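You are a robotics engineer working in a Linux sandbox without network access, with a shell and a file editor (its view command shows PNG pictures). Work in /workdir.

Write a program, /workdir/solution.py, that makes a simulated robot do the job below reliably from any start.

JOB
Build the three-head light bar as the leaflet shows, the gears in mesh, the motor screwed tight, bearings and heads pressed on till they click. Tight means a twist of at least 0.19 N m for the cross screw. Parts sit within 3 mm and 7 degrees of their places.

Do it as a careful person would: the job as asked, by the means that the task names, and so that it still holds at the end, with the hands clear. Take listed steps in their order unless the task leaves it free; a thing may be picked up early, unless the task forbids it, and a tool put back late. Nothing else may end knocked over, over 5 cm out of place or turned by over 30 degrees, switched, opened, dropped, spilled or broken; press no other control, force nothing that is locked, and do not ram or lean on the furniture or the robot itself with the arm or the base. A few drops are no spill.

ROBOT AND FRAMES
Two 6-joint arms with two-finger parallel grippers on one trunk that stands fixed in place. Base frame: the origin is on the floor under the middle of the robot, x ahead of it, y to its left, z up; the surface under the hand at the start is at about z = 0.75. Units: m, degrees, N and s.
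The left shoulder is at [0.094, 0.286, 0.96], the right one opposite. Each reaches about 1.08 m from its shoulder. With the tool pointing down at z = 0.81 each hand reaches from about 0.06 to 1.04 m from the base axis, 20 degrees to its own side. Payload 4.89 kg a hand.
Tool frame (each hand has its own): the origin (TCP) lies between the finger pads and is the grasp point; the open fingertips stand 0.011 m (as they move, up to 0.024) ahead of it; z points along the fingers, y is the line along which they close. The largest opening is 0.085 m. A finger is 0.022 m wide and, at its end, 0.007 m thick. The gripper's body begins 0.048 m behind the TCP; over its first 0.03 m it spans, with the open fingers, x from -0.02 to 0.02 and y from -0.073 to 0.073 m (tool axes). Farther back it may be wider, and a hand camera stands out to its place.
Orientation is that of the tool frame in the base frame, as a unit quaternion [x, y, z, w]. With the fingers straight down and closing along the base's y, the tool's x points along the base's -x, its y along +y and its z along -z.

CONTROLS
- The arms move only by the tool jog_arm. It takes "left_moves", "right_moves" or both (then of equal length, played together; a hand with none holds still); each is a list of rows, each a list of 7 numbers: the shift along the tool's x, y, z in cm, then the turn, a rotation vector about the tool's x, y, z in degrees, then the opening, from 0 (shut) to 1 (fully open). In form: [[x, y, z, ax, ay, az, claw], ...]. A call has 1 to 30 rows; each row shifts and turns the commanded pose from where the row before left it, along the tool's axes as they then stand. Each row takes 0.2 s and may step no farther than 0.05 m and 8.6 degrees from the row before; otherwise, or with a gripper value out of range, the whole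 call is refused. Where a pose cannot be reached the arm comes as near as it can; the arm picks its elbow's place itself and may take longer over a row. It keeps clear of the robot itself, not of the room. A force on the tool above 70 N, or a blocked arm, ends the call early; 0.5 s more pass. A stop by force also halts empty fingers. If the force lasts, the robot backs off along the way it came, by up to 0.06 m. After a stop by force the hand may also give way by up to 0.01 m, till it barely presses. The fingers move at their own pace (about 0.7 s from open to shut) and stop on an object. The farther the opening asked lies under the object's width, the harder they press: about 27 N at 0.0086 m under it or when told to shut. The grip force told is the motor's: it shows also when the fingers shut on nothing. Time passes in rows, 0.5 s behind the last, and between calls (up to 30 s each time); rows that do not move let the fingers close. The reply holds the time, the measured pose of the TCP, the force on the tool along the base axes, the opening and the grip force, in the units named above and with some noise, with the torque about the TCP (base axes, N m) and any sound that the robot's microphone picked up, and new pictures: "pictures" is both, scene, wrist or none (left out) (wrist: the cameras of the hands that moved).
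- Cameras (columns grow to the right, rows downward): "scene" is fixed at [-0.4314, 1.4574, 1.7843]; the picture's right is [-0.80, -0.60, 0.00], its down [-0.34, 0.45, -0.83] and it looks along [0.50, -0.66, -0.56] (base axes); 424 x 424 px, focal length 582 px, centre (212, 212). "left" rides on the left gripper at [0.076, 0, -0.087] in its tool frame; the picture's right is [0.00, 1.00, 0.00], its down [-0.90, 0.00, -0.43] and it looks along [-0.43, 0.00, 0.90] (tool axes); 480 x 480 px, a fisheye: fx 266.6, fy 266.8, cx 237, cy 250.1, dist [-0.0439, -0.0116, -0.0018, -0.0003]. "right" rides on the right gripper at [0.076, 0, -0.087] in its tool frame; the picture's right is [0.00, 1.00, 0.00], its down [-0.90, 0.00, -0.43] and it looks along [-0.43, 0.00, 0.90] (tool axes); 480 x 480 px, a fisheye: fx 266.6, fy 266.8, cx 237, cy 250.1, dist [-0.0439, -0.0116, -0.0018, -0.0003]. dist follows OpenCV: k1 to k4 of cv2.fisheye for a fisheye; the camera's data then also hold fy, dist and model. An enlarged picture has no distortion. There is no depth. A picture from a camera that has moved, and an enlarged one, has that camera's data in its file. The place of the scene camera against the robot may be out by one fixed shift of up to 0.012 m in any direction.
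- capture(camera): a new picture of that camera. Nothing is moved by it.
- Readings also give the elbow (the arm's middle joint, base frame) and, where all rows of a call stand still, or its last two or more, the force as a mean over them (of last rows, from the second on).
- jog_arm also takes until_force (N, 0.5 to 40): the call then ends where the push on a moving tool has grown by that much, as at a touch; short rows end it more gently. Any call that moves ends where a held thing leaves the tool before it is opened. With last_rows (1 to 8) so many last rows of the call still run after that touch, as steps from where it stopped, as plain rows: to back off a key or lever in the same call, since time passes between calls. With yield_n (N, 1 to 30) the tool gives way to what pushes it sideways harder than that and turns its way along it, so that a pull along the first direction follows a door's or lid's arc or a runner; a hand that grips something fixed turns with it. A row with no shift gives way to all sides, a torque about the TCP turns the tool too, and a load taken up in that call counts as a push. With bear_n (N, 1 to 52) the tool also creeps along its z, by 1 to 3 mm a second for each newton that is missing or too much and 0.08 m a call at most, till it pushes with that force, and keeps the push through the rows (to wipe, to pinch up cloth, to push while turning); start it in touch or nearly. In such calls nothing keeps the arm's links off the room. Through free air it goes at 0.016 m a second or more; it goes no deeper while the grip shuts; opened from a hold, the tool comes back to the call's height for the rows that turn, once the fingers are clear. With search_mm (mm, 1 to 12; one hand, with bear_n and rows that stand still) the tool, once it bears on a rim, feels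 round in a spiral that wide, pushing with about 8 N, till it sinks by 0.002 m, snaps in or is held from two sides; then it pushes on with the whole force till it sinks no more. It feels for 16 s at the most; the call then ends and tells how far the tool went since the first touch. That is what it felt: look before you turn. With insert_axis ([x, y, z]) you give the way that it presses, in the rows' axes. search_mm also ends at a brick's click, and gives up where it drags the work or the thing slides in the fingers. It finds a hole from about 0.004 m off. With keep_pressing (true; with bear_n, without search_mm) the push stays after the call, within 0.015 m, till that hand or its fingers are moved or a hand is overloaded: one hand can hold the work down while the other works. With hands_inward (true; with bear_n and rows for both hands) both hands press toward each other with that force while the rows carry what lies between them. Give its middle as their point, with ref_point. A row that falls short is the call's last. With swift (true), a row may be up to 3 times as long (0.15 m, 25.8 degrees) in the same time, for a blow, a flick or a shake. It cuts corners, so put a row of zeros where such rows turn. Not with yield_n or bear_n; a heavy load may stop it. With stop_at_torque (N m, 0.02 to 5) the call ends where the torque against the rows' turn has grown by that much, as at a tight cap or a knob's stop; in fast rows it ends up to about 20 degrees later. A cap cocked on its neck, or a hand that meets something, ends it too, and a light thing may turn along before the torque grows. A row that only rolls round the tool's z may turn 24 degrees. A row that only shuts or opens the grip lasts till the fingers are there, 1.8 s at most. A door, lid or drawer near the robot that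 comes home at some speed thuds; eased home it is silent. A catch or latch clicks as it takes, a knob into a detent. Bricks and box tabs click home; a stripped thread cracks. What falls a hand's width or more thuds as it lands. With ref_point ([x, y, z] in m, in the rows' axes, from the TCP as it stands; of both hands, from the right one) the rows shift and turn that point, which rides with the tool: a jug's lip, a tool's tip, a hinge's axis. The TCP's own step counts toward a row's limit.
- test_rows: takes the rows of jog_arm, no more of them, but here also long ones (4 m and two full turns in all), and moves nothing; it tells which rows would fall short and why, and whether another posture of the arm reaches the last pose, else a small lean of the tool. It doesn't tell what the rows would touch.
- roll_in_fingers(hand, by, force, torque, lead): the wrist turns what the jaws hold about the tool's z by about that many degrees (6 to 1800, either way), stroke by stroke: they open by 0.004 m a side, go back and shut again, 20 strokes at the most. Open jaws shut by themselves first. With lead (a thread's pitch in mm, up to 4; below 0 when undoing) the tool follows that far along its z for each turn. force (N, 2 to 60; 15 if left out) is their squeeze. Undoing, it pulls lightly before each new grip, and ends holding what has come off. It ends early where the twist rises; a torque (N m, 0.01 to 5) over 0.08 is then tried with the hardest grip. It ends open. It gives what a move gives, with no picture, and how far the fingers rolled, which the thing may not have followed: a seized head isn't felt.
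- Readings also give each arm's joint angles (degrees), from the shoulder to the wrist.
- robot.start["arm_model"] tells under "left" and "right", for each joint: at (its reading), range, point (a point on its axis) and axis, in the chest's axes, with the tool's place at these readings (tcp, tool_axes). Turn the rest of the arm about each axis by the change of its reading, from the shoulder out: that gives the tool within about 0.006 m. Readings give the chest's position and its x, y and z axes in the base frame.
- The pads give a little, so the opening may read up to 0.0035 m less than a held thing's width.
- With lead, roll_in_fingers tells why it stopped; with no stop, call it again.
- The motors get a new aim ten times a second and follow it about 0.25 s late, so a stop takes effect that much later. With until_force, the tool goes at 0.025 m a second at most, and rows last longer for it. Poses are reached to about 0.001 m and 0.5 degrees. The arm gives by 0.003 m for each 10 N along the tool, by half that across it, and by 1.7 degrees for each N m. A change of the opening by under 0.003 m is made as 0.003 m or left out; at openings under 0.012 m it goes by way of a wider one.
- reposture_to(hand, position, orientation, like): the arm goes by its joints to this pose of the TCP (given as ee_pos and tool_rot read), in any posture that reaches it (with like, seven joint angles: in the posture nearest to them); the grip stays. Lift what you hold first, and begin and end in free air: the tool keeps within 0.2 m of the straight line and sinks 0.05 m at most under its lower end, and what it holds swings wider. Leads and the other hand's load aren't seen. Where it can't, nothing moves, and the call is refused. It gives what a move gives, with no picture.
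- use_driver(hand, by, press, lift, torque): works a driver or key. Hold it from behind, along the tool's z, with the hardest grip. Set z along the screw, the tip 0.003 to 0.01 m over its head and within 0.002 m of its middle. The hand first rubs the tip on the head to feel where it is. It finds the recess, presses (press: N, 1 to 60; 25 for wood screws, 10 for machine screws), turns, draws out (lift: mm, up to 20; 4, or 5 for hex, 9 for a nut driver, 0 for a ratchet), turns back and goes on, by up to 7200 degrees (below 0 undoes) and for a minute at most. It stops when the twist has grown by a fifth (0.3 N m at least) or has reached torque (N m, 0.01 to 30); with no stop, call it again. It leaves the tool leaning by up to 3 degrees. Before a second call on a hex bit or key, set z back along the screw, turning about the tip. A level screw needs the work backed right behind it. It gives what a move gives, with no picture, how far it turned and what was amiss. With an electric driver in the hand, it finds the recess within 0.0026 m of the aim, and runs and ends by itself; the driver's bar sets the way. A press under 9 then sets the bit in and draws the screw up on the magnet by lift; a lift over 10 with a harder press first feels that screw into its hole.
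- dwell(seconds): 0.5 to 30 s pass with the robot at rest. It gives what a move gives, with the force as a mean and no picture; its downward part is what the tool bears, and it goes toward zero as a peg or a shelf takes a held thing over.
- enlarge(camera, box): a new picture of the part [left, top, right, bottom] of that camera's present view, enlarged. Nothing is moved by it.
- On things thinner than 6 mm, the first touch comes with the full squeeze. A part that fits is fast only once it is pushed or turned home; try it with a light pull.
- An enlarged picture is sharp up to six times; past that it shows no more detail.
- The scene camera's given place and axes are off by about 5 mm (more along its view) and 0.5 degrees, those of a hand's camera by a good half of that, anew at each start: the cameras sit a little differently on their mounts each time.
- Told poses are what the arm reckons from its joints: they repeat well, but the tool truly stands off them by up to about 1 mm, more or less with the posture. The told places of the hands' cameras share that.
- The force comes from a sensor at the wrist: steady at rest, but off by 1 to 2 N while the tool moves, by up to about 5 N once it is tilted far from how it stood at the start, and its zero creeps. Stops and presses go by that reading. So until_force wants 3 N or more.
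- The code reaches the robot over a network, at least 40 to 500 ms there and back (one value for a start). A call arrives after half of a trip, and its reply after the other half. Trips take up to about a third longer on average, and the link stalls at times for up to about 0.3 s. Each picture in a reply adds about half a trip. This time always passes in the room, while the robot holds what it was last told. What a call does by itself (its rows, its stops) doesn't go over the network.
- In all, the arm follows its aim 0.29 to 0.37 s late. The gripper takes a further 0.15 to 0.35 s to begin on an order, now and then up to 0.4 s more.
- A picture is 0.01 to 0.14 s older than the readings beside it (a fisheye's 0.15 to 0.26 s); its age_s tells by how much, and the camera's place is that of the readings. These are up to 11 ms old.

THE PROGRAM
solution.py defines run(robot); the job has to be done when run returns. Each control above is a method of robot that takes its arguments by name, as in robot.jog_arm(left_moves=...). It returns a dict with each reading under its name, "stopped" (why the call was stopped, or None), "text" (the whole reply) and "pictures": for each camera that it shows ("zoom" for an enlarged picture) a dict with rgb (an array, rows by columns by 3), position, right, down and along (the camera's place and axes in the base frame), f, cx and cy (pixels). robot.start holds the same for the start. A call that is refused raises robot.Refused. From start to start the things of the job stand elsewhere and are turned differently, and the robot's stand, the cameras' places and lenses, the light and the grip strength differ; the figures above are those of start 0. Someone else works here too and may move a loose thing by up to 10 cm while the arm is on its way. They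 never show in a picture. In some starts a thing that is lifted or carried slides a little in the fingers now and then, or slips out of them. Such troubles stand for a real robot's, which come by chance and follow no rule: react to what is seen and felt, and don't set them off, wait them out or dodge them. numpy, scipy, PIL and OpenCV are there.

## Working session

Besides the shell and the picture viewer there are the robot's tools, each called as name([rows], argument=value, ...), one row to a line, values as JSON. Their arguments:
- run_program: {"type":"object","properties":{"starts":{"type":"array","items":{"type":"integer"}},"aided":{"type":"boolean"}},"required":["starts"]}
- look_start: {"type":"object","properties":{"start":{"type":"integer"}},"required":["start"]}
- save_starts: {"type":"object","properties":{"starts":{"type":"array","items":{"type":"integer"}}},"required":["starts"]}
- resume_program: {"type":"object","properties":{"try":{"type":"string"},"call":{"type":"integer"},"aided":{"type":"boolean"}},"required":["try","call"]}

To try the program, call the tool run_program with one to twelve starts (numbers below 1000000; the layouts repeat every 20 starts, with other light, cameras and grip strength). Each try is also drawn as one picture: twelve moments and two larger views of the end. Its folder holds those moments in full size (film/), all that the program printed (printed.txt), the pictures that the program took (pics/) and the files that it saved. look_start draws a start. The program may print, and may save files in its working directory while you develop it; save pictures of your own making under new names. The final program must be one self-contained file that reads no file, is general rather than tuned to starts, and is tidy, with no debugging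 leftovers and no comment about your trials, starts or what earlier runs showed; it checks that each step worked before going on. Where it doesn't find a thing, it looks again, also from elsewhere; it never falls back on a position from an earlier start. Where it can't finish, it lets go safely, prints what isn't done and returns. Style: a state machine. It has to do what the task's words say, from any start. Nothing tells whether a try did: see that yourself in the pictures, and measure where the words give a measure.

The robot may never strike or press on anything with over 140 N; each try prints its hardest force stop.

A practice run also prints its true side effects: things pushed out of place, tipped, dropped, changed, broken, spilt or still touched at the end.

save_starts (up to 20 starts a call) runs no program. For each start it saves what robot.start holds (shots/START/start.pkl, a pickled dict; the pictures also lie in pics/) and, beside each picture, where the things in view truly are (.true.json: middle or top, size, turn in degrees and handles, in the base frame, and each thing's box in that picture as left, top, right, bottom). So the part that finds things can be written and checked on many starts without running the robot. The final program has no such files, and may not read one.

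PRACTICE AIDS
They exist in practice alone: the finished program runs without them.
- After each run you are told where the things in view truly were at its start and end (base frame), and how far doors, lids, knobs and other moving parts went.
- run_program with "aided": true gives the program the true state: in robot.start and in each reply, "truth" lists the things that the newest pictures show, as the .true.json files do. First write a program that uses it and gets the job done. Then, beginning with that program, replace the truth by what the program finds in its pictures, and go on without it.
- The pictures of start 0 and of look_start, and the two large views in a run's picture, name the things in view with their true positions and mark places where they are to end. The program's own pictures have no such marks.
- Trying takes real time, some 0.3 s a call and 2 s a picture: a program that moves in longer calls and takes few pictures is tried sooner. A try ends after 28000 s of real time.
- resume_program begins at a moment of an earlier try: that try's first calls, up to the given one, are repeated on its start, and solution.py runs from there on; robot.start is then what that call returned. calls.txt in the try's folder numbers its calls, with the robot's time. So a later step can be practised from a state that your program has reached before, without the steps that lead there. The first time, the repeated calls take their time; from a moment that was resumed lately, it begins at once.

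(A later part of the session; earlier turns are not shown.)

```bash
cd /workdir && cat src/40_survey.py src/50_arm.py
```

```text
# ---------------------------------------------------------------------------------------------
# Finding the things on the bench
# ---------------------------------------------------------------------------------------------

CELL = 2 * MM
PART, WOOD, PLASTIC = range(3)


@dataclass(eq=False)
class Kind:
    name: str
    shape: Shape
    count: int
    period: float           # the turn in degrees after which it looks the same; 0 if it is round
    stuff: int
    level: float            # height of the face that shows most from above, mm
    colour: tuple           # of that face: lightness, redness and blueness against the bench


chassis = Kind("chassis", CHASSIS, 1, 180, PART, 30, (0.15, 0.33, 0.13))
spindle = Kind("spindle", SPINDLE, 3, 360 / 22, PART, 20, (-1.05, 0.28, 0.12))
long_rack = Kind("spindle rack", LONG_RACK, 1, 180, WOOD, 16, (-0.1, 0.68, -0.34))
stand = Kind("driver stand", STAND, 1, 180, WOOD, 70, (0.0, 0.68, -0.32))
motor = Kind("motor", MOTOR, 1, 180, PART, 24, (0.06, 0.3, 0.12))
block = Kind("end block", BLOCK, 2, 180, PART, 36, (-0.65, 0.3, 0.13))
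head = Kind("head", HEAD, 3, 0, PART, 39, (0.2, 0.24, 0.15))
idler = Kind("idler", IDLER, 2, 20, PART, 8, (0.27, 0.36, -0.1))
bearing = Kind("bearing", BEARING, 3, 0, PART, 12, (-0.3, 0.57, 0.07))
sleeve = Kind("sleeve", SLEEVE, 2, 0, PART, 24, (0.18, 0.32, 0.08))
screw = Kind("screw", SCREW, 2, 0, PART, 17, (0.04, 0.24, 0.08))
short_rack = Kind("screw rack", SHORT_RACK, 1, 180, WOOD, 16, (-0.1, 0.63, -0.32))
driver = Kind("driver", DRIVER, 1, 60, PLASTIC, 150, (-0.6, -0.05, 0.85))
SOUGHT = (spindle, long_rack, stand, motor, block, head, idler, bearing, sleeve, screw, short_rack)
RACK_LIFT = 6 * MM      # a spindle stands that much higher in its rack


@dataclass(eq=False)
class Thing:
    kind: Kind
    frame: np.ndarray

    def __post_init__(self):
        self.shape = self.kind.shape

    @property
    def solids(self):
        return self.shape.at(self.frame)

    @property
    def middle(self):
        return carry(self.frame, self.shape.middle)

    @property
    def top(self):
        return carry(self.frame, self.shape.corners)[:, 2].max()


def is_green(rgb):
    red, green, blue = np.moveaxis(rgb, 2, 0)
    return (green > 1.22 * red) & (green > 1.03 * blue) & (green > 45)


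def colours(view):
    """Lightness, redness and blueness of each pixel, as logarithms against the bench near it."""
    rgb = view.smooth(0.7) + 4
    bench = is_green(rgb) & (view.hidden == 0)
    if bench.sum() < 100:
        return np.zeros_like(rgb)
    rgb = np.log(rgb / np.median(rgb[bench], axis=0))
    weight = bench.astype(np.float32)
    rgb -= cv2.GaussianBlur(rgb * weight[..., None], (0, 0), 25) / (cv2.GaussianBlur(weight, (0, 0), 25)[..., None] + 0.02)
    return rgb @ np.float32([[0, 1, 0], [1, -1, -1], [0, 0, 1]])


def ramp(values, zero, one):
    return np.clip((values - zero) / (one - zero), 0, 1)


def level_grid(low, high, step):
    xs, ys = np.meshgrid(np.arange(low[0], high[0], step), np.arange(low[1], high[1], step), indexing="ij")
    return np.dstack([xs, ys, np.full(xs.shape, BENCH_Z)])


def bench_extent(views):
    """The corners of the largest green patch at the bench's height."""
    grid = level_grid((0, -1.2), (1.4, 1.2), 4 * MM)
    green = np.maximum.reduce([sample(np.uint8(is_green(view.smooth(1.0) + 1)), view.project(grid), cv2.INTER_NEAREST)
                               for view in views])
    labels, _ = ndimage.label(cv2.morphologyEx(green, cv2.MORPH_OPEN, np.ones((5, 5))))
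    patch = grid[labels == 1 + np.bincount(labels.ravel())[1:].argmax(), :2]
    return patch.min(0), patch.max(0)


def footprint(shape, yaw):
    """Weights for the inside of a shape seen from above, and for a band round it."""
    fine, half = 4, int(shape.radius / CELL) + 6
    size = (2 * half + 1) * fine
    mask = np.zeros((size, size), np.uint8)
    for corners in shape.at(pose(yaw=yaw)):
        cv2.fillConvexPoly(mask, cv2.convexHull(np.int32(corners[:, 1::-1] / CELL * fine + size / 2)), 1)
    gap = cv2.distanceTransform(1 - mask, cv2.DIST_L2, 3) * CELL / fine
    parts = [cv2.resize(np.float32(part), None, fx=1 / fine, fy=1 / fine, interpolation=cv2.INTER_AREA)
             for part in (mask, (gap > 1.5 * MM) & (gap < 8 * MM))]
    return [part / part.sum() for part in parts]


class Survey:
    """Wide views of the bench, merged into maps at any height. What is explained is left out."""

    def __init__(self, views, low, high):
        self.views = views
        self.grid = level_grid(low - 0.02, high + 0.02, CELL)
        self.layers = []
        inner = self.grid[17:-17, 17:-17]
        rim = np.vstack([inner[0], inner[:, -1], inner[-1, ::-1], inner[::-1, 0]])
        for view in views:
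            colour = colours(view)
            _, red, blue = np.moveaxis(colour, 2, 0)
            wood, plastic = ramp(red, 0.42, 0.55) * ramp(blue, -0.1, -0.2), ramp(blue, 0.3, 0.5)
            part = ramp(red, 0.07, 0.2) * (1 - cv2.dilate(wood + plastic, np.ones((3, 3))))
            on_bench = cv2.fillPoly(np.zeros_like(view.hidden), [np.int32(view.project(rim))], 1)
            self.layers.append((np.dstack([part, wood, plastic]), colour, on_bench))

    def explain(self, thing):
        self.views = [view.without(thing.solids) for view in self.views]
        return thing

    def nearest_views(self, frame):
        return sorted(self.views, key=lambda view: apart(view.frame, frame))[:3]

    def merged(self, level, stuff):
        """Maps of how much each cell looks like that stuff, of its colour and of how well it is seen.
        A view counts little where wood hides a part or a part hides wood."""
        total = np.zeros(self.grid.shape[:2] + (5,), np.float32)
        for view, (stuffs, colour, on_bench) in zip(self.views, self.layers):
            under = (view.eye[:2] - self.grid[0, 0, :2]) / CELL
            near = tuple(slice(max(0, int(at - 125)), int(at + 125)) for at in under)
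            points = self.grid[near] + level * UP
            pixels = view.project(points)
            free = on_bench * (1 - cv2.dilate(view.hidden, np.ones((7, 7), np.uint8)))
            shares = sample(stuffs, pixels)
            other = (shares.max(2) - shares[..., stuff]) * (stuff != PLASTIC)
            weight = (sample(free, pixels, cv2.INTER_NEAREST) * (1.1 - other)
                      * np.exp(-((points - view.eye)[..., :2] ** 2).sum(2) / 0.12 ** 2))
            values = np.dstack([shares[..., stuff], sample(colour, pixels), np.ones(weight.shape)])
            total[near] += weight[..., None] * values
        mean = total / (total[..., 4:] + 0.005)
        return mean[..., 0], mean[..., 1:4], mean[..., 4]

    def candidates(self, kind):
        """The frames at which outline and colour fit an upright thing of that kind, the best first."""
        share, colour, seen = self.merged(kind.level * MM, kind.stuff)
        best, yaws = np.zeros_like(share), np.zeros_like(share)
        for yaw in np.arange(0, 180, np.degrees(5 * MM / kind.shape.radius)) if kind.period == 180 else [0]:
            inside, band = footprint(kind.shape, yaw)
            score = cv2.filter2D(share - 0.5 * seen, -1, inside - band, borderType=cv2.BORDER_CONSTANT)
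            yaws[score > best] = yaw
            best = np.maximum(best, score)
        found = []
        for cell in zip(*np.nonzero((best > 0.3) & (best == ndimage.maximum_filter(best, 9)))):
            inside, _ = footprint(kind.shape, yaws[cell])
            cells = (np.indices(inside.shape).transpose(1, 2, 0) - len(inside) // 2 + cell)[..., ::-1]
            tint = np.tensordot(inside, sample(colour, cells), 2) / ((inside * sample(seen, cells)).sum() + 0.01)
            score = best[cell] - 0.1 * length((tint - kind.colour) / (0.2, 0.1, 0.07))
            if score > (0.3 if kind.stuff == WOOD else 0.42):
                found.append((score, pose(self.grid[cell], yaws[cell])))
        frames = []
        for _, frame in sorted(found, key=lambda entry: -entry[0]):
            if all(apart(frame, other) > min(kind.shape.radius, 0.025) for other in frames):
                frames.append(frame)
        return frames

    def find(self, kind, count):
        frames = [fit_pose(self.nearest_views(frame), kind.shape, frame, (1.5, 1.5, 0.01),
                           (0.01, 0.01, 3 if kind.period == 180 else 0.01), reach=3 * MM).frame
                  for frame in (self.candidates(kind)[:count] if count > 0 else [])]
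        return [self.explain(Thing(kind, frame)) for frame in frames]

    def find_chassis(self, shape):
        """The chassis' frame or None. The marks on the plate tell which end is which."""
        for frame in self.candidates(chassis)[:1]:
            views = self.nearest_views(frame)
            plate, fittings = Shape(shape.solids, marks=shape.marks[:1]), Shape(shape.solids, marks=shape.marks[1:])
            frame = slide(views[0], plate, frame, 0.025 * LEVEL)[1]
            frame = fit_pose(views, plate, frame, (5, 5, 0.01), (0.01, 0.01, 2), reach=5 * MM).frame
            return max((frame, frame @ pose(yaw=180)),
                       key=lambda way: sum(slide(view, fittings, way, 4 * MM * LEVEL)[0] for view in views))
        return None

    def share_at(self, kind, frame):
        cell = np.round((frame[:2, 3] - self.grid[0, 0, :2]) / CELL).astype(int)
        return self.merged(kind.level * MM, kind.stuff)[0][tuple(cell)]

    def clutter(self):
        """Points on all that is still unexplained, patch by patch. A large patch is taken to rise
        away from the robot as the leaflet does, and a blue one to be as high as a bin."""
        part, wood, plastic = (self.merged(8 * MM, stuff)[0] for stuff in (PART, WOOD, PLASTIC))
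        blue = cv2.morphologyEx(np.uint8(plastic > 0.5), cv2.MORPH_OPEN, np.ones((25, 25)))
        blue = cv2.dilate(blue, np.ones((15, 15)))
        taken = cv2.morphologyEx(np.uint8(part + wood + plastic > 0.6), cv2.MORPH_OPEN, np.ones((3, 3))) | blue
        labels, count = ndimage.label(taken)
        patches = []
        for patch in (labels == label for label in range(1, count + 1)):
            height = np.full(patch.shape, min(np.sqrt(patch.sum()) * CELL, 0.045))
            if patch.sum() * CELL ** 2 > 0.01:
                height = np.minimum(0.16 * blue + 1.9 * CELL * np.cumsum(patch, axis=0) + 0.015, 0.29)
                patch[::2] = patch[:, ::2] = False
            patches.append(self.grid[patch] + height[patch, None] * UP)
        return patches


class Bench:
    """What is known of the things on the bench. The work is the chassis with all that is built on."""

    def __init__(self, views):
        self.low, self.high = bench_extent(views)
        self.work = None
        self.built = []
        self.loose = []
        self.clutter = []

    def all(self, kind):
        return [thing for thing in self.loose if thing.kind is kind]

    def recognise(self, views):
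        low, high = bench_extent(views)
        self.low, self.high = np.maximum(self.low, low), np.minimum(self.high, high)
        survey = Survey(views, self.low, self.high)
        frame = survey.find_chassis(self.work.shape if self.work else CHASSIS)
        if frame is None:
            raise Trouble("the chassis is not in sight")
        if self.built:
            frame = min((frame, frame @ pose(yaw=180)), key=lambda way: differ(way, self.work.frame))
        if self.work is None:
            self.work = Thing(chassis, frame)
        elif differ(frame, self.work.frame) > 5 * MM:
            self.work.frame = frame
        survey.explain(self.work)
        self.loose = []
        for kind in SOUGHT:
            self.loose += survey.find(kind, kind.count - self.built.count(kind))
            if kind is stand and self.all(stand) and survey.share_at(driver, self.loose[-1].frame) > 0.3:
                self.loose.append(survey.explain(Thing(driver, self.loose[-1].frame)))
        for rack, thing in itertools.product(self.all(long_rack), self.all(spindle)):
            if (np.abs(carry(inverse(rack.frame), thing.middle)) < LONG_RACK.corners.max(0))[:2].all():
                thing.frame = shifted(thing.frame, RACK_LIFT * UP)
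        self.clutter = survey.clutter()

    def obstacles(self, but=None):
        things = [thing for thing in (self.work, *self.loose) if thing and thing is not but]
        return np.vstack([np.zeros((0, 3)), *self.clutter, *(carry(thing.frame, thing.shape.points) for thing in things)])

    def strays(self, view, near):
        """Unexplained patches that a wide view shows near a frame."""
        survey = Survey([view], self.low, self.high)
        for thing in (self.work, *self.loose):
            survey.explain(thing)
        known = cKDTree(self.obstacles()[:, :2])
        return [patch for patch in survey.clutter() if length(patch.mean(0)[:2] - near[:2, 3]) < 0.09
                and (known.query(patch[:, :2])[0] > 6 * MM).sum() > 12]

    def build_in(self, thing, place):
        self.built.append(thing.kind)
        self.work.shape = Shape(self.work.shape.solids + thing.shape.at(place), marks=CHASSIS.marks)


# ---------------------------------------------------------------------------------------------
# One arm with its gripper and camera
# ---------------------------------------------------------------------------------------------

FLIP = np.diag([-1.0, 1.0, -1.0])       # between the tool's axes and the hand frame's
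CAMERA_AT = np.array([-0.0764, 0.0, 0.087])
WIDEST = 0.085
CALL_ROWS = 30
LINK_RADIUS = 0.055


@lru_cache(maxsize=None)
def hand_hull(opening_mm):
    """The corners of the hand and the planes round each of its pieces, left open toward the wrist
    so that they also hold the way by which the hand comes."""
    shape = hand_shape(opening_mm * MM)
    pieces = [np.unique(ConvexHull(solid).equations.round(6), axis=0) for solid in shape.solids]
    return shape.corners, [planes[planes[:, 2] < 0.9] for planes in pieces]


class Arm:
    def __init__(self, robot, side):
        self.robot, self.side = robot, side
        self.clicks = 0
        self.read(robot.start)
        self.aim = self.frame.copy()
        self.opening = min(self.width, WIDEST)
        self.load = None                    # the thing in the fingers
        self.held = np.eye(4)               # its frame in the hand frame
        self.lens = robot.start["pictures"][side]
        self.mount = inverse(self.frame) @ View.told_frame(self.lens)
        self.mount_error = np.eye(4)
        model = robot.start["arm_model"][side]
        points, across = np.array(model["point"]), np.array(model["axis"][1])
        links = np.diff(points[[1, 3, 4]], axis=0)
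        self.base = robot.start["chest position"] + points[0]
        self.span = np.linalg.norm(links - np.outer(links @ across, across), axis=1).sum()
        self.side_offset = (points[6] - points[0]) @ across
        self.wrist_link = abs((points[6] - points[5]) @ model["axis"][5])
        self.hand_length = abs((points[5] - model["tcp"]) @ model["axis"][6])

    def read(self, reply):
        self.frame = pose(reply[self.side + "_ee_pos"])
        self.frame[:3, :3] = Rotation.from_quat(reply[self.side + "_tool_rot"]).as_matrix() @ FLIP
        self.force = np.array(reply.get(self.side + "_mean force", reply[self.side + "_wrist_force"]))
        self.torque = np.array(reply[self.side + "_ft_torque"])
        self.width = reply[self.side + "_grip_width"]
        self.clicks += "snap" in str(reply.get("heard"))
        return reply

    # -- reach and room

    def range_to(self, frame):
        return length(frame[:2, 3] - self.base[:2])

    def bearing_to(self, frame):
        return float(np.degrees(np.arctan2(*(frame[:3, 3] - self.base)[1::-1])))

    def posture(self, frame):
        """The hand's yaw as the joints count it and the line from elbow to wrist; None if out of reach."""
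        wrist = carry(frame, self.hand_length * UP) - self.base
        other_base = length(frame[:2, 3] - self.base[:2] * (1, -1))
        if min(self.range_to(frame), length(wrist[:2])) < 0.21 or other_base < 0.33:
            return None
        heading = np.degrees(np.arctan2(wrist[1], wrist[0]) - np.arcsin(self.side_offset / length(wrist[:2])))
        across = pose(yaw=heading)[:3, 1]
        outward = unit(np.cross(across, frame[:3, 2]))
        corner = wrist - self.wrist_link * outward
        forearm = corner - self.side_offset * across
        roll = np.degrees(np.arctan2(-outward @ frame[:3, 1], outward @ frame[:3, 0]))
        if not 0.165 < length(forearm) < self.span - 0.006 or abs(roll) > 170:
            return None
        rise = np.sqrt(self.span ** 2 - length(forearm) ** 2) / 2
        elbow = forearm / 2 + rise * unit(np.cross(forearm, across))
        yaw = heading + roll + wrap(yaw_of(frame) - heading - roll)
        return yaw, self.base + np.array([elbow, forearm, corner, wrist])

    def turn_to(self, frame):
        """How far the hand has to turn on its way to a frame within reach."""
        here, bearing = self.posture(self.aim), self.bearing_to(self.aim)
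        return self.posture(frame)[0] - (here[0] if here else bearing + wrap(yaw_of(self.aim) - bearing))

    def clearance(self, frame, opening, obstacles):
        """The least distance of hand and forearm from the obstacles and the bench; -1 if out of reach."""
        posture = self.posture(frame)
        if posture is None:
            return -1.0
        corners, pieces = hand_hull(round(opening / MM))
        local = carry(inverse(frame), obstacles)
        local = local[(np.abs(local[:, :2]).max(1) < 0.13) & (local[:, 2] > -0.06)]
        gaps = [(local @ planes[:, :3].T + planes[:, 3]).max(1) for planes in pieces]
        tall = obstacles[obstacles[:, 2] > posture[1][:, 2].min() - 2 * LINK_RADIUS]
        for start, end in zip(posture[1], posture[1][1:]):
            along = np.clip((tall - start) @ (end - start) / length(end - start) ** 2, 0, 1)
            gaps.append(np.linalg.norm(tall - start - np.outer(along, end - start), axis=1) - LINK_RADIUS)
        gaps += [3 * (carry(frame, corners)[:, 2] - BENCH_Z), posture[1][:, 2] - LINK_RADIUS - BENCH_Z]
        return float(np.concatenate(gaps).min())

    # -- moving

    def marks(self, frames, stride):
        """Poses that lead from the present aim through the frames, no farther apart than the stride."""
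        marks = [self.aim]
        for end in frames:
            start = marks[-1]
            move = np.r_[end[:3, 3] - start[:3, 3], Rotation.from_matrix(end[:3, :3] @ start[:3, :3].T).as_rotvec()]
            count = int(np.ceil(max(length(move[:3]) / stride, np.degrees(length(move[3:])) / 8.4, 1)))
            marks += [nudged(start, move * k / count) for k in range(1, count + 1)]
        return marks[1:]

    def jog(self, marks, pivot=(0, 0, 0), **options):
        """One call that goes through the marks. Returns why it was stopped, if it was."""
        rows = []
        for start, end in zip([self.aim, *marks], marks):
            step = inverse(start @ pose(pivot)) @ end @ pose(pivot)
            turn = Rotation.from_matrix(step[:3, :3]).as_rotvec(degrees=True)
            rows.append(np.r_[100 * FLIP @ step[:3, 3], FLIP @ turn, self.opening / WIDEST].round(6).tolist())
        call = {self.side + "_moves": rows, **({"ref_point": (FLIP @ pivot).tolist()} if any(pivot) else {})}
        stopped = self.read(self.robot.jog_arm(**call, **options))["stopped"]
        self.aim = marks[-1]
        if not stopped and not options and differ(self.frame, self.aim) > 0.025:
            stopped = "it fell short"
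        if stopped or options:
            self.anchor()
        return stopped

    def anchor(self):
        """Takes the aim from the readings, allowing for how far the arm gives under its load."""
        self.aim = shifted(self.frame, -self.force * (0.15, 0.15, 0.3) * MM * (length(self.force) > 3))

    def follow(self, frames, stride=0.045, rest=0):
        """Moves through the frames in free air, and stays for some rows at the last."""
        marks = self.marks([*frames, *[frames[-1]] * rest], stride)
        while marks:
            stopped = self.jog(marks[:CALL_ROWS])
            if not stopped:
                marks = marks[CALL_ROWS:]
            elif self.load is None and "held thing" in stopped:      # a part that the fingertips pressed
                marks = self.marks(marks[np.argmin([differ(mark, self.frame) for mark in marks]):], stride)
            else:
                raise Trouble(f"the {self.side} arm stopped: {stopped}")
        if rest >= 2:
            self.anchor()

    def settle(self, frame):
        """Goes to a frame nearby and corrects what the readings say is missing."""
        for _ in range(3):
            self.follow([frame], stride=0.02, rest=3)
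            if apart(self.frame, frame) < 0.35 * MM:
                break

    def feel(self, frame, force):
        """Goes slowly toward a frame. Tells whether a touch ended the move."""
        stopped = self.jog(self.marks([frame], max(2 * MM, length(frame[:3, 3] - self.aim[:3, 3]) / 25)),
                           until_force=force)
        if stopped and "as much as was asked" not in stopped:
            raise Trouble(f"the {self.side} arm stopped: {stopped}")
        return bool(stopped)

    def bear(self, force, **options):
        self.jog([self.aim] * 4, bear_n=force, **options)

    def twist(self, degrees, pivot, force):
        """Turns about a line along the fingers while pushing, and reads the torque at rest."""
        self.jog([self.aim @ pose(pivot, degrees) @ pose(-pivot)] * 3, pivot, bear_n=force)
        return self.torque[2]

    def set_opening(self, opening):
        self.opening = float(min(opening, WIDEST))
        self.follow([self.aim], rest=2)

    # -- looking

    def _view(self, picture):
        camera = View.told_frame(picture)
        camera[:3, 3] = carry(self.frame, CAMERA_AT)
        return View(picture, camera @ self.mount_error).without(hand_shape(self.width).at(self.frame)[:-2])

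    def wide_view(self):
        return self._view(self.robot.capture(camera=self.side)["pictures"][self.side])

    def close_view(self, points, margin):
        """An enlarged picture that shows the points with a margin round them."""
        camera = View(self.lens, self.frame @ self.mount @ self.mount_error)
        points = np.atleast_2d(points)
        pixels = camera.project(points)
        extra = margin * camera.pixels_per_metre(points.mean(0))
        low = np.clip(pixels.min(0) - extra, (95, 45), (355, 400))
        high = np.clip(pixels.max(0) + extra, low + 30, (385, 430))
        reply = self.robot.enlarge(camera=self.side, box=[int(round(v)) for v in (*low, *high)])
        return self._view(reply["pictures"]["zoom"])
```

```bash
cd /workdir && cat src/60_plan.py devlog.py build.sh; cat ev.py v.py sv.py dev.py
```

```text
# ---------------------------------------------------------------------------------------------
# The leaflet's steps, and how each thing is handled (sizes in mm)
# ---------------------------------------------------------------------------------------------

@dataclass
class Handling:
    width: float            # where it is gripped, across its y axis
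    tip_z: float            # of the fingertips over its foot
    hover: tuple            # where it waits, from its place, while both are looked at
    entry: float            # how far over its place it meets what takes it
    proud: float = 0        # how far over its place it is let go
    press: float = 0        # the opening with which the fingertips press it home, if they do
    offset: float = 0       # of the grip along its x axis
    pitch: float = 0        # of the hand, degrees

    def grip(self):
        """The hand's frame in the thing's frame."""
        frame = pose((self.offset * MM, 0, 0), pitch=self.pitch)
        return shifted(frame, (self.tip_z * MM - carry(frame, hand_hull(self.width)[0])[:, 2].min()) * UP)


HANDLING = {
    bearing: Handling(26, 4.5, (0, 0, 20), 4, proud=1.5, press=13),
    spindle: Handling(21, 30, (0, 0, 28), 10),
    idler: Handling(21, 9.5, (0, 0, 64), 22),
    sleeve: Handling(16, 8, (0, 0, 48), 31),
    motor: Handling(42, 23, (0, 0, 30), 9),
    screw: Handling(11, 9.5, (0, 0, 38), 13.5, proud=6.5),
    head: Handling(46, 19, (0, 0, 36), 10, proud=4.5, press=36),
    block: Handling(20, 19, (0, 24, 42), 27, proud=7, press=12, offset=38, pitch=15),
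    driver: Handling(27, 145, (0, 0, 25), 66),
}
SCREW_TURN = 2200       # degrees from the first thread to the head's seat
TIGHT = 0.24            # N m, with a margin over the 0.19 that is asked
DRIVER_TIP = 5 * MM     # in the driver's frame


class State(Enum):
    SURVEY = auto()
    CALIBRATE = auto()
    CHOOSE = auto()
    FETCH = auto()
    SET_DOWN = auto()
    ALIGN = auto()
    SEAT = auto()
    PRESS = auto()
    CHECK = auto()
    DRIVE = auto()
    TIGHTEN = auto()
    STOW = auto()
    RECOVER = auto()
    FINISH = auto()


@dataclass(eq=False)
class Step:
    text: str
    kind: Kind
    state: State            # what follows once the thing is in the hand
    place: np.ndarray       # of the thing, in the chassis' frame
    yaws: tuple             # of the hand in the chassis' frame that leave room and a good view


def leaflet_steps():
    """The gears' yaws put a tooth against a gap all along the train."""
    def parts(kind, places, yaws=(90, -90)):
        return [Step(f"{kind.name} {number}", kind, State.ALIGN, pose(np.multiply(place[:3], MM), place[3]), yaws)
                for number, place in enumerate(places, 1)]

    screws = parts(screw, [(x, y, 49.9, 0) for x, y in POSTS])
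    drives = [Step(f"{step.text} tight", driver, State.DRIVE, step.place, (0,)) for step in screws]
    return [*parts(bearing, [(x, 0, 33, 0) for x in SEATS_X]),
            *parts(spindle, [(x, 0, 35, 0) for x in SEATS_X]),
            *parts(idler, [(x, 0, 45, 10) for x in IDLERS_X], (0, 180)),
            *parts(sleeve, [(x, y, 33, 0) for x, y in POSTS]),
            *parts(motor, [(MOTOR_X, 0, 45, 0)], (0,)),
            *screws, *drives, Step("driver back in its stand", driver, State.STOW, pose(), ()),
            *parts(head, [(x, 0, 95, 0) for x in SEATS_X]),
            *parts(block, [(x, 0, 7, -90 * np.sign(x)) for x in ENDS_X])]


# ---------------------------------------------------------------------------------------------
# Choosing grips, places and ways
# ---------------------------------------------------------------------------------------------

@dataclass
class Grasp:
    arm: Arm
    thing: Thing
    frame: np.ndarray       # of the hand
    opening: float
    room: float             # the least gap between the open hand and anything
    final: bool             # whether the thing can be built in from this grip


def turns(kind, gripped=False):
    """The turns of a thing that make no difference to its place, or to a grip on it."""
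    period = kind.period if kind.period >= 60 or (kind.period and not gripped) else 10
    return [pose(yaw=yaw) for yaw in np.arange(0, 359, period)]


def look_pose(frame, thing):
    """The hand drawn back from a grip far enough to see the thing."""
    rise = max(thing.top + 0.055, BENCH_Z + 0.115) - frame[2, 3]
    return frame @ pose(rise * UP)


def best_grasp(bench, arm, thing, frames, final):
    """Of the hand's frames the one with most room; among equals the one least turned and tilted."""
    obstacles = bench.obstacles(but=thing)
    obstacles = obstacles[(np.abs(obstacles - thing.middle).max(1) < 0.2) | (obstacles[:, 2] > BENCH_Z + 0.08)]
    width, choices = HANDLING[thing.kind].width * MM, []
    for frame in frames:
        if arm.posture(frame) and arm.posture(look_pose(frame, thing)) and arm.posture(shifted(frame, 0.1 * UP)):
            cost = (abs(arm.turn_to(frame)) / 150 + tilt_of(frame) / 20) * MM
            for slack in (6 * MM, 4.5 * MM, 3 * MM):
                room = min(slack, arm.clearance(frame, width + 2 * slack, obstacles))
                choices.append((room - cost, Grasp(arm, thing, frame, width + 2 * slack, room, final)))
                if room == slack:
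                    break
    choices = [choice for choice in choices if choice[1].room > 1 * MM]
    return max(choices, key=lambda choice: choice[0], default=(0, None))[1]


def final_grasp(bench, arm, thing):
    grip = HANDLING[thing.kind].grip()
    return best_grasp(bench, arm, thing, [thing.frame @ turn @ grip for turn in turns(thing.kind, True)], True)


def passing_grasp(bench, arm, thing):
    """A grip, leaning if need be, that only serves to put the thing where it is easier to take."""
    handling = HANDLING[thing.kind]
    for tip_z in (handling.tip_z, thing.shape.height / MM - 8):
        grips = [replace(handling, tip_z=tip_z, offset=0, pitch=pitch).grip() for pitch in (0, -15, 15, -25, 25)]
        grasp = best_grasp(bench, arm, thing, [thing.frame @ turn @ grip for turn in turns(thing.kind, True) for grip in grips], False)
        if grasp:
            return grasp
    return None


def can_build(bench, arm, step):
    """Whether the arm reaches a step's place and some way over it."""
    site = bench.work.frame @ step.place
    over = site[:3, 3] + (HANDLING[step.kind].grip()[2, 3] + 0.075) * UP
    return arm.posture(pose(over, arm.bearing_to(site))) is not None


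def placing_pose(bench, arm, step, lift=0.0):
    """The hand's frame that puts the held thing at a step's place, or that much over it."""
    obstacles, choices = bench.obstacles(), []
    for turn in turns(step.kind):
        on_work = shifted(step.place, lift * UP) @ turn @ inverse(arm.held)
        askew = min(abs(wrap(yaw_of(on_work) - yaw)) for yaw in step.yaws)
        frame = bench.work.frame @ on_work
        if arm.posture(frame) and arm.posture(shifted(frame, 0.03 * UP)):
            room = arm.clearance(shifted(frame, 0.012 * UP), arm.width + 0.01, obstacles) if askew < 30 else 0
            choices.append((min(room / MM, 4) - askew / 8 - abs(arm.turn_to(frame)) / 150, frame))
    if not choices:
        raise Trouble("its place is out of reach")
    return max(choices, key=lambda choice: choice[0])[1]


def resting_pose(bench, arm, builder):
    """The hand's frame that stands the held thing on a free spot which the builder reaches well."""
    obstacles = bench.obstacles()
    spots = level_grid(bench.low + 0.07, bench.high - 0.07, 0.02).reshape(-1, 3)
    free = cKDTree(obstacles[:, :2]).query(spots[:, :2])[0] - arm.load.shape.radius
    off_range = np.abs(np.linalg.norm((spots - builder.base)[:, :2], axis=1) - 0.55) - 0.22
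    costs = np.linalg.norm(spots - arm.frame[:3, 3], axis=1) + 10 * np.maximum(0.05 - free, 0) + 10 * np.maximum(off_range, 0)
    for spot in spots[np.argsort(costs)][:200]:
        frames = [pose(spot, yaw) @ inverse(arm.held) for yaw in range(0, 360, 20)]
        frames = [frame for frame in frames if arm.posture(frame) and arm.posture(shifted(frame, 0.1 * UP))]
        for frame in sorted(frames, key=lambda frame: abs(arm.turn_to(frame))):
            if builder.posture(pose(spot + 0.03 * UP)) and arm.clearance(frame, arm.width + 0.012, obstacles) > 6 * MM:
                return frame
    raise Trouble("there is no free spot on the bench")


def route(bench, arm, goal):
    """Frames that lead straight up, across over all that stands on the bench, and straight down."""
    if arm.posture(goal) is None:
        raise Trouble(f"the {arm.side} arm does not reach")
    start, turn = arm.aim, arm.turn_to(goal)
    obstacles = bench.obstacles()
    obstacles = obstacles[obstacles[:, 2] > BENCH_Z + 0.06]
    floor = BENCH_Z + (0.09 if bench.all(stand) else 0.23)
    leans = [Rotation.from_matrix((pose(yaw=-yaw_of(end)) @ end)[:3, :3]).as_rotvec() for end in (start, goal)]
    innermost = min(0.34, arm.range_to(start), arm.range_to(goal))
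    body = hand_hull(round(arm.width / MM))[0]
    if arm.load:
        body = np.vstack([body, carry(arm.held, [(0, 0, 0), *arm.load.shape.corners])])

    def lifted(frame, at_end):
        """The frame raised till it is clear, or None."""
        lowest = carry(frame, body)[:, 2].min()
        needed = floor
        if arm.load and not at_end:
            below = np.linalg.norm((obstacles - (frame @ arm.held)[:3, 3])[:, :2], axis=1) < arm.load.shape.radius + 0.03
            needed = obstacles[below, 2].max(initial=floor - 0.02) + 0.02
        frame = shifted(frame, max(needed - lowest, 0) * UP)
        while arm.posture(frame):
            if at_end or arm.clearance(frame, max(arm.width, arm.opening), obstacles) > 0.025:
                return frame
            frame = shifted(frame, 0.01 * UP)
        return None

    frames = []
    for share in np.linspace(0, 1, 2 + int(max(apart(start, goal) / 0.04, abs(turn) / 8))):
        spot = start[:3, 3] + share * (goal - start)[:3, 3]
        frame = pose(spot, yaw_of(start) + share * turn) @ nudged(np.eye(4), np.r_[0, 0, 0, leans[0] + share * (leans[1] - leans[0])])
        outward = unit((spot - arm.base) * (1, 1, 0))
        frame = shifted(frame, max(innermost - arm.range_to(frame), 0) * outward)
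        tries = (lifted(shifted(frame, aside * outward), share in (0, 1)) for aside in (0, 0.03, -0.03, 0.07, -0.07, -0.12, -0.2))
        frames.append(next((frame for frame in tries if frame is not None), None))
    if any(frame is None for frame in frames):
        raise Trouble(f"the {arm.side} arm finds no way")
    heights = ndimage.maximum_filter1d([frame[2, 3] for frame in frames], 3)
    heights = np.minimum(np.maximum.accumulate(heights), np.maximum.accumulate(heights[::-1])[::-1])
    for frame, height in zip(frames, heights):
        frame[2, 3] = height
    return [frames[0], *frames, frames[-1], goal]


# ---- development only ----
import pickle as _pk, time as _time, io as _io, base64 as _b64, zlib as _zl
from PIL import Image as _Image
np.set_printoptions(precision=2,suppress=True,linewidth=200)
_LOG=[]; _N={'calls':0,'t':0,'pic':0,'tag':''}
def _log(*a):
    with open('log.txt','a') as f: print(f"[{_N['calls']} t{_N['t']:.0f}]",*a,file=f)
def _extra(o):
    return [l.replace('the force on the tool changed by as much as was asked','TOUCH').split('; the commanded pose')[0] for l in o['text'].split('\n') if not l.startswith(('left_','right_','chest','time_s','left joints allow','right joints allow','taken')) and 'has an f, cx' not in l]
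class _Proxy:
    def __init__(s,r): s._r=r; s.start=r.start; s.Refused=r.Refused
    def __getattr__(s,n):
        f=getattr(s._r,n)
        def g(**k):
            o=f(**k); _N['calls']+=1; _N['t']=o.get('time_s',_N['t'])
            if n in('jog_arm','use_driver','test_rows','roll_in_fingers','reposture_to'):
                side='right' if 'right_moves' in k or k.get('hand')=='right' else 'left'; opt={a:b for a,b in k.items() if 'moves' not in a and a not in('hand','press','lift')}; opt.update({'ref_point':1} if 'ref_point' in k else {}); ex=_extra(o)
                if (opt or ex) and side+'_ee_pos' in o: _log('   ',opt,(np.array(o[side+'_ee_pos'])*1000).round(1),'F',o.get(side+'_mean force',o[side+'_wrist_force']),'w',o[side+'_grip_width'],*(('T',o[side+'_ft_torque'],'ypr',Rotation.from_matrix(Rotation.from_quat(o[side+'_tool_rot']).as_matrix()@FLIP).as_euler('ZYX',degrees=True).round(1)) if n=='use_driver' or 'ref_point' in k else ()),*ex)
            if o.get('truth'):
                with open('truth.pkl','ab') as _f: _pk.dump((_N['calls'],_N['t'],(n,{a:b for a,b in o.items() if a.endswith(('_ee_pos','_tool_rot','_grip_width'))}),o['truth']),_f)
            return o
        return g
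def _dump(name,**kw):
    _N['pic']+=1; n=f"{_N['pic']:03d}_{_N['tag']}_{name}"
    with open(n+'.pkl','wb') as f: _pk.dump(kw,f)
    return n
def _vd(v): return dict(picture=v.picture,frame=v.frame,hidden=np.packbits(v.hidden))
def _shape_name(sh): return next((n for n,v in globals().items() if v is sh),None) or [np.float32(s) for s in sh.solids]
_fit_pose,_fit_edges=fit_pose,fit_edges
_CTX={}
def fit_pose(views,shape,frame,*a,**k):
    f=_fit_pose(views,shape,frame,*a,**k)
    if views[0].dist is None:
        sn=_shape_name(shape); H=_CTX['job'].arm.frame if frame[2,3]>.5 else np.eye(4)
        n=_dump('fit',views=[_vd(v) for v in views],shape=sn,prior=frame,frame=f.frame,hand=_CTX['job'].arm.frame,match=f.match,width=_CTX['job'].arm.width)
        _log('    fit',n[:3],sn if isinstance(sn,str) else 'work',f'm{f.match:.2f}','d',H[:3,:3].T@f.step[:3]*1000,'r',np.degrees(H[:3,:3].T@f.step[3:]),'at',(f.frame[:3,3]*1000).round(1),'inhand',((inverse(H)@f.frame)[:3,3]*1000).round(1))
    return f
def fit_edges(views,shape,arrange,spread,reaches):
    before=[_vd(v) for v in views]; f=_fit_edges(views,shape,arrange,spread,reaches)
    if len(spread)==12: _log('    cal',_dump('cal',views=[_vd(v) for v in views],before=before,shape=_shape_name(shape),frame=f.frame,prior=arrange(np.zeros(12))[0],match=f.match)[:3],len(views),f'm{f.match:.2f}',f.step*1000)
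    return f
_rec,_str=Bench.recognise,Bench.strays
def _bd(B): return dict(low=B.low,high=B.high,work=B.work and B.work.frame,solids=B.work and _shape_name(B.work.shape),built=[k.name for k in B.built],loose=[(t.kind.name,t.frame) for t in B.loose],clutter=B.clutter)
def _recognise(B,views,*a):
    before=_bd(B)
    try: _rec(B,views,*a)
    finally: _log('    bench',_dump('survey',views=[_vd(v) for v in views],bench=_bd(B),before=before)[:3],len(B.loose),'+',len(B.built),'clutter',[len(c) for c in B.clutter])
def _strays(B,view,near):
    r=_str(B,view,near)
    if r: _log('    strays',_dump('strays',views=[_vd(view)],bench=_bd(B),near=near)[:3],[(len(p),p.mean(0)*1000) for p in r])
    return r
Bench.recognise,Bench.strays=_recognise,_strays
_KEEP={n:v for n,v in globals().items() if isinstance(v,(Kind,Shape)) or n in('Job','Arm','Bench','Thing','Grasp','Step','Shape','State','Handling','Mark')}
_KEEP.update({'State.'+s.name:s for s in State})
class _P(_pk.Pickler):
    def persistent_id(s,o):
        if isinstance(o,_Proxy): return 'robot'
        if isinstance(o,View): return 'none'
        if isinstance(o,np.ndarray) and o.shape==(480,480,3): return 'rgb'
        return next((n for n,v in _KEEP.items() if v is o),None)
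class _U(_pk.Unpickler):
    def persistent_load(s,n): return _CTX['robot'] if n=='robot' else None if n=='none' else np.zeros((480,480,3),np.uint8) if n=='rgb' else _KEEP[n]
def _wrap(name,f):
    def g(job):
        _CTX['job']=job; _N['tag']=(job.step.text.replace(' ','') if job.steps else 'end')[:14]+'_'+name
        _log(name.upper(),job.step.text if job.steps else '',f'cpu{_time.process_time():.0f}',*((job.grasp.arm.side,'final' if job.grasp.final else 'PASS',f'room{job.grasp.room*1000:.1f} yaw{yaw_of(job.grasp.frame):.0f} tilt{tilt_of(job.grasp.frame):.0f}') if name=='fetch' else ()))
        if name in('choose','recover','drive','align'):
            if job.bench.work: job.bench.work.shape.__dict__.pop('points',None) if job.bench.work.shape is not CHASSIS and False else None
            with open(f"state_{_N['calls']:04d}_{name}.pkl",'wb') as o: _P(o).dump(job)
        if STOP and job.steps and job.step.text.startswith(STOP): job.use(None); return None
        return f(job)
    return g
for _s in State: setattr(Job,_s.name.lower(),_wrap(_s.name.lower(),getattr(Job,_s.name.lower())))
def print(*a,**k):
    import builtins
    if 'file' in k: return builtins.print(*a,**k)
    _log('>>',*a)
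    if a[0]!='done:': builtins.print(f"[{_N['calls']} t{_N['t']:.0f} {_N['tag']}]",' '.join(map(str,a))[:150])
RESUME=None; STOP=None; SKIP=()
def run(robot):
    robot=_CTX['robot']=_Proxy(robot)
    if RESUME:
        _N['calls']=RESUME[0]; job=_U(_io.BytesIO(_zl.decompress(_b64.b64decode(RESUME[2])))).load()
        for arm in job.arms: arm.read(robot.start) if 'left_ee_pos' in robot.start else None
        job.survey=lambda: (job.__dict__.pop('survey'),State[RESUME[1].upper()])[1]
    else: job=Job(robot)
    job.steps=[s for s in job.steps if not any(k in s.text for k in SKIP)]
    job.run()
#!/bin/bash
# build.sh final | dev ['python lines'] | resume statefile ['python lines']
cd /workdir
cat src/[1-8]*.py > solution.py
[ "$1" = final ] && exit
cat devlog.py >> solution.py
if [ "$1" = resume ]; then python3 - "$2" >> solution.py <<'PY'
import sys,zlib,base64,os
f=sys.argv[1]; _,n,name=os.path.basename(f)[:-4].split('_',2)
print('RESUME=',(int(n),name,base64.b64encode(zlib.compress(open(f,'rb').read(),9)).decode()))
PY
shift; fi
echo "$2" >> solution.py; python3 -m py_compile solution.py; wc -c solution.py
# ev.py run... : things that moved on the bench without being held, tilts
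exec(open('/workdir/dev.py').read())
import re
for a in sys.argv[1:]:
    r,s=a.split('.'); run=f'{int(r):03d}_start{s}'
    states=[(int(m[1]),m[2]) for l in open(f'runs/{run}/log.txt') if (m:=re.match(r'\[(\d+) t\d+\] ([A-Z_]+ .*?) cpu',l))]
    T=truths(run); print('==',run,{len(L) for *_,L in T}); prev=None
    for c,t,n,L in T:
        if prev and len(L)==len(prev):
            for x,y in zip(prev,L):
                d=length(np.subtract(x['centre'],y['centre']))
                if x['name']==y['name'] and ((d>.0025 and y['foot_top_z'][0]<.7565) or abs(x['tilt']-y['tilt'])>5):
                    print(c,round(t),[s for k,s in states if k<c][-1],'|',x['name'],x['centre'],'->',y['centre'],'yaw',x['yaw'],y['yaw'],'tilt',x['tilt'],y['tilt'])
        prev=L
# v.py cols size run:n,n,n run:n ...   (suffix r = raw picture)
exec(open('/workdir/dev.py').read())
ims=[]
for a in sys.argv[3:]:
    run,ns=a.split(':'); r,s=run.split('.'); run=f'{int(r):03d}_start{s}'
    for n in ns.split(','):
        D=rec(run,n.rstrip('r'))
        for v in D['views']:
            ims.append(label(overlay(v,D['shape'] if 'shape' in D and n[-1]!='r' else Shape(BEARING.solids),D.get('frame',pose())),f"{s}:{D['name'][:24]} {D.get('match',0):.2f}"))
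sheet(ims,int(sys.argv[1]),size=int(sys.argv[2]))
# sv.py run:n ... : draws surveys (re-recognised if 'r' follows the number)
exec(open('/workdir/tmp/t15.py').read().split("if __name__=='__main__':\n  ims")[0])
KN={k.name:k for k in (*SOUGHT,driver,chassis)}
def unbench(d):
    B=Bench.__new__(Bench); B.low,B.high=d['low'],d['high']; B.work=None
    if d['work'] is not None:
        B.work=Thing(chassis,d['work'])
        if not isinstance(d['solids'],str): B.work.shape=Shape([np.float64(s) for s in d['solids']],marks=CHASSIS.marks)
    B.built=[KN[k] for k in d['built']]; B.loose=[Thing(KN[k],f) for k,f in d['loose']]; B.clutter=d['clutter']; return B
if __name__=='__main__':
  ims=[]
  for a in sys.argv[1:]:
    run,n=a.split(':'); r,s=run.split('.'); D=rec(f'{int(r):03d}_start{s}',n.rstrip('r'))
    B=unbench(D['before' if n[-1]=='r' else 'bench'])
    if n[-1]=='r': B.recognise(D['views']); print(len(B.loose),[len(c) for c in B.clutter])
    ims.append(draw_bench(B,D['views']))
  Image.fromarray(np.vstack(ims)).save('tmp/a.png')
import glob,pickle,json,sys,time
from PIL import Image
for _f in sorted(glob.glob('/workdir/src/[1-8]*.py')): exec(compile(open(_f).read(),_f,'exec'))
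np.set_printoptions(precision=3,suppress=True,linewidth=170)
def load(f): return pickle.load(open(f,'rb'))
def overlay(view,shape,frame,k=2,im=None,gamma=0.7):
    if im is None:
        im=cv2.resize(view.picture['rgb'],None,fx=k,fy=k,interpolation=cv2.INTER_CUBIC); im=(255*(im/255)**gamma).astype(np.uint8)
        c,_=cv2.findContours(cv2.resize(view.hidden,None,fx=k,fy=k),cv2.RETR_LIST,cv2.CHAIN_APPROX_SIMPLE); cv2.drawContours(im,c,-1,(0,200,255),1)
    e=expected_edges(view,shape,frame)
    for p in e.pixels: cv2.circle(im,tuple(np.round(((p+0.5)*k-0.5)*16).astype(int)),12,(255,0,255),-1,cv2.LINE_AA,4)
    return im
def sheet(ims,cols,out='/workdir/tmp/a.png',size=None):
    ims=[cv2.resize(i,(size,size),interpolation=cv2.INTER_AREA) if size else i for i in ims]
    while len(ims)%cols: ims.append(np.zeros_like(ims[0]))
    Image.fromarray(np.vstack([np.hstack(ims[i:i+cols]) for i in range(0,len(ims),cols)])).save(out)
def per_mark(views,shape,frames):
    """median outward offset (mm) of every mark and the outline"""
    for name,sh in [('outline',Shape(shape.solids,shape.outline))]+[(f'r{np.linalg.norm((m.loop-m.loop.mean(0))[0])/MM:.1f} z{m.loop[0,2]/MM:.1f} s{m.side}',Shape(shape.solids,None,[m])) for m in shape.marks]:
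        out=[]
        for v,F in zip(views,frames):
            e=expected_edges(v,sh,F)
            if not len(e.points): out.append('   -   '); continue
            s=v.pixels_per_metre(carry(F,e.points.mean(0))); o,st=find_edges(v.smooth(1),e,max(2,.7*MM*s)); m=st>7
            out.append(f'{np.median(o[m])/s/MM if m.any() else 0:+.2f}/{np.median(st):2.0f}')
        print(f'{name:18s}',' '.join(out))
def vload(f):
    P=load(f if f.endswith('pkl') else f'/workdir/runs/{f}.pkl'); v=View(P,P['frame'])
    if 'hand' in P: v=v.without(hand_shape(P["width"]).at(P["hand"])[:-2])
    return v
def unview(d):
    v=View(d['picture'],d['frame']); v.hidden=np.unpackbits(d['hidden']).reshape(v.size,v.size).copy(); return v
def rec(run,n):
    f=glob.glob(f'/workdir/runs/{run}/{int(n):03d}_*.pkl')[0]; D=load(f); D['name']=f.split('/')[-1][:-4]
    D['views']=[unview(d) for d in D['views']]
    if 'shape' in D: D['shape']=globals()[D['shape']] if isinstance(D['shape'],str) else Shape([np.float64(s) for s in D['shape']],marks=CHASSIS.marks)
    return D
def truths(run):
    out=[]
    with open(f'/workdir/runs/{run}/truth.pkl','rb') as f:
        while True:
            try: out.append(pickle.load(f))
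            except EOFError: return out
def label(im,t): cv2.putText(im,t,(5,22),0,.7,(255,255,0),2); return im
```

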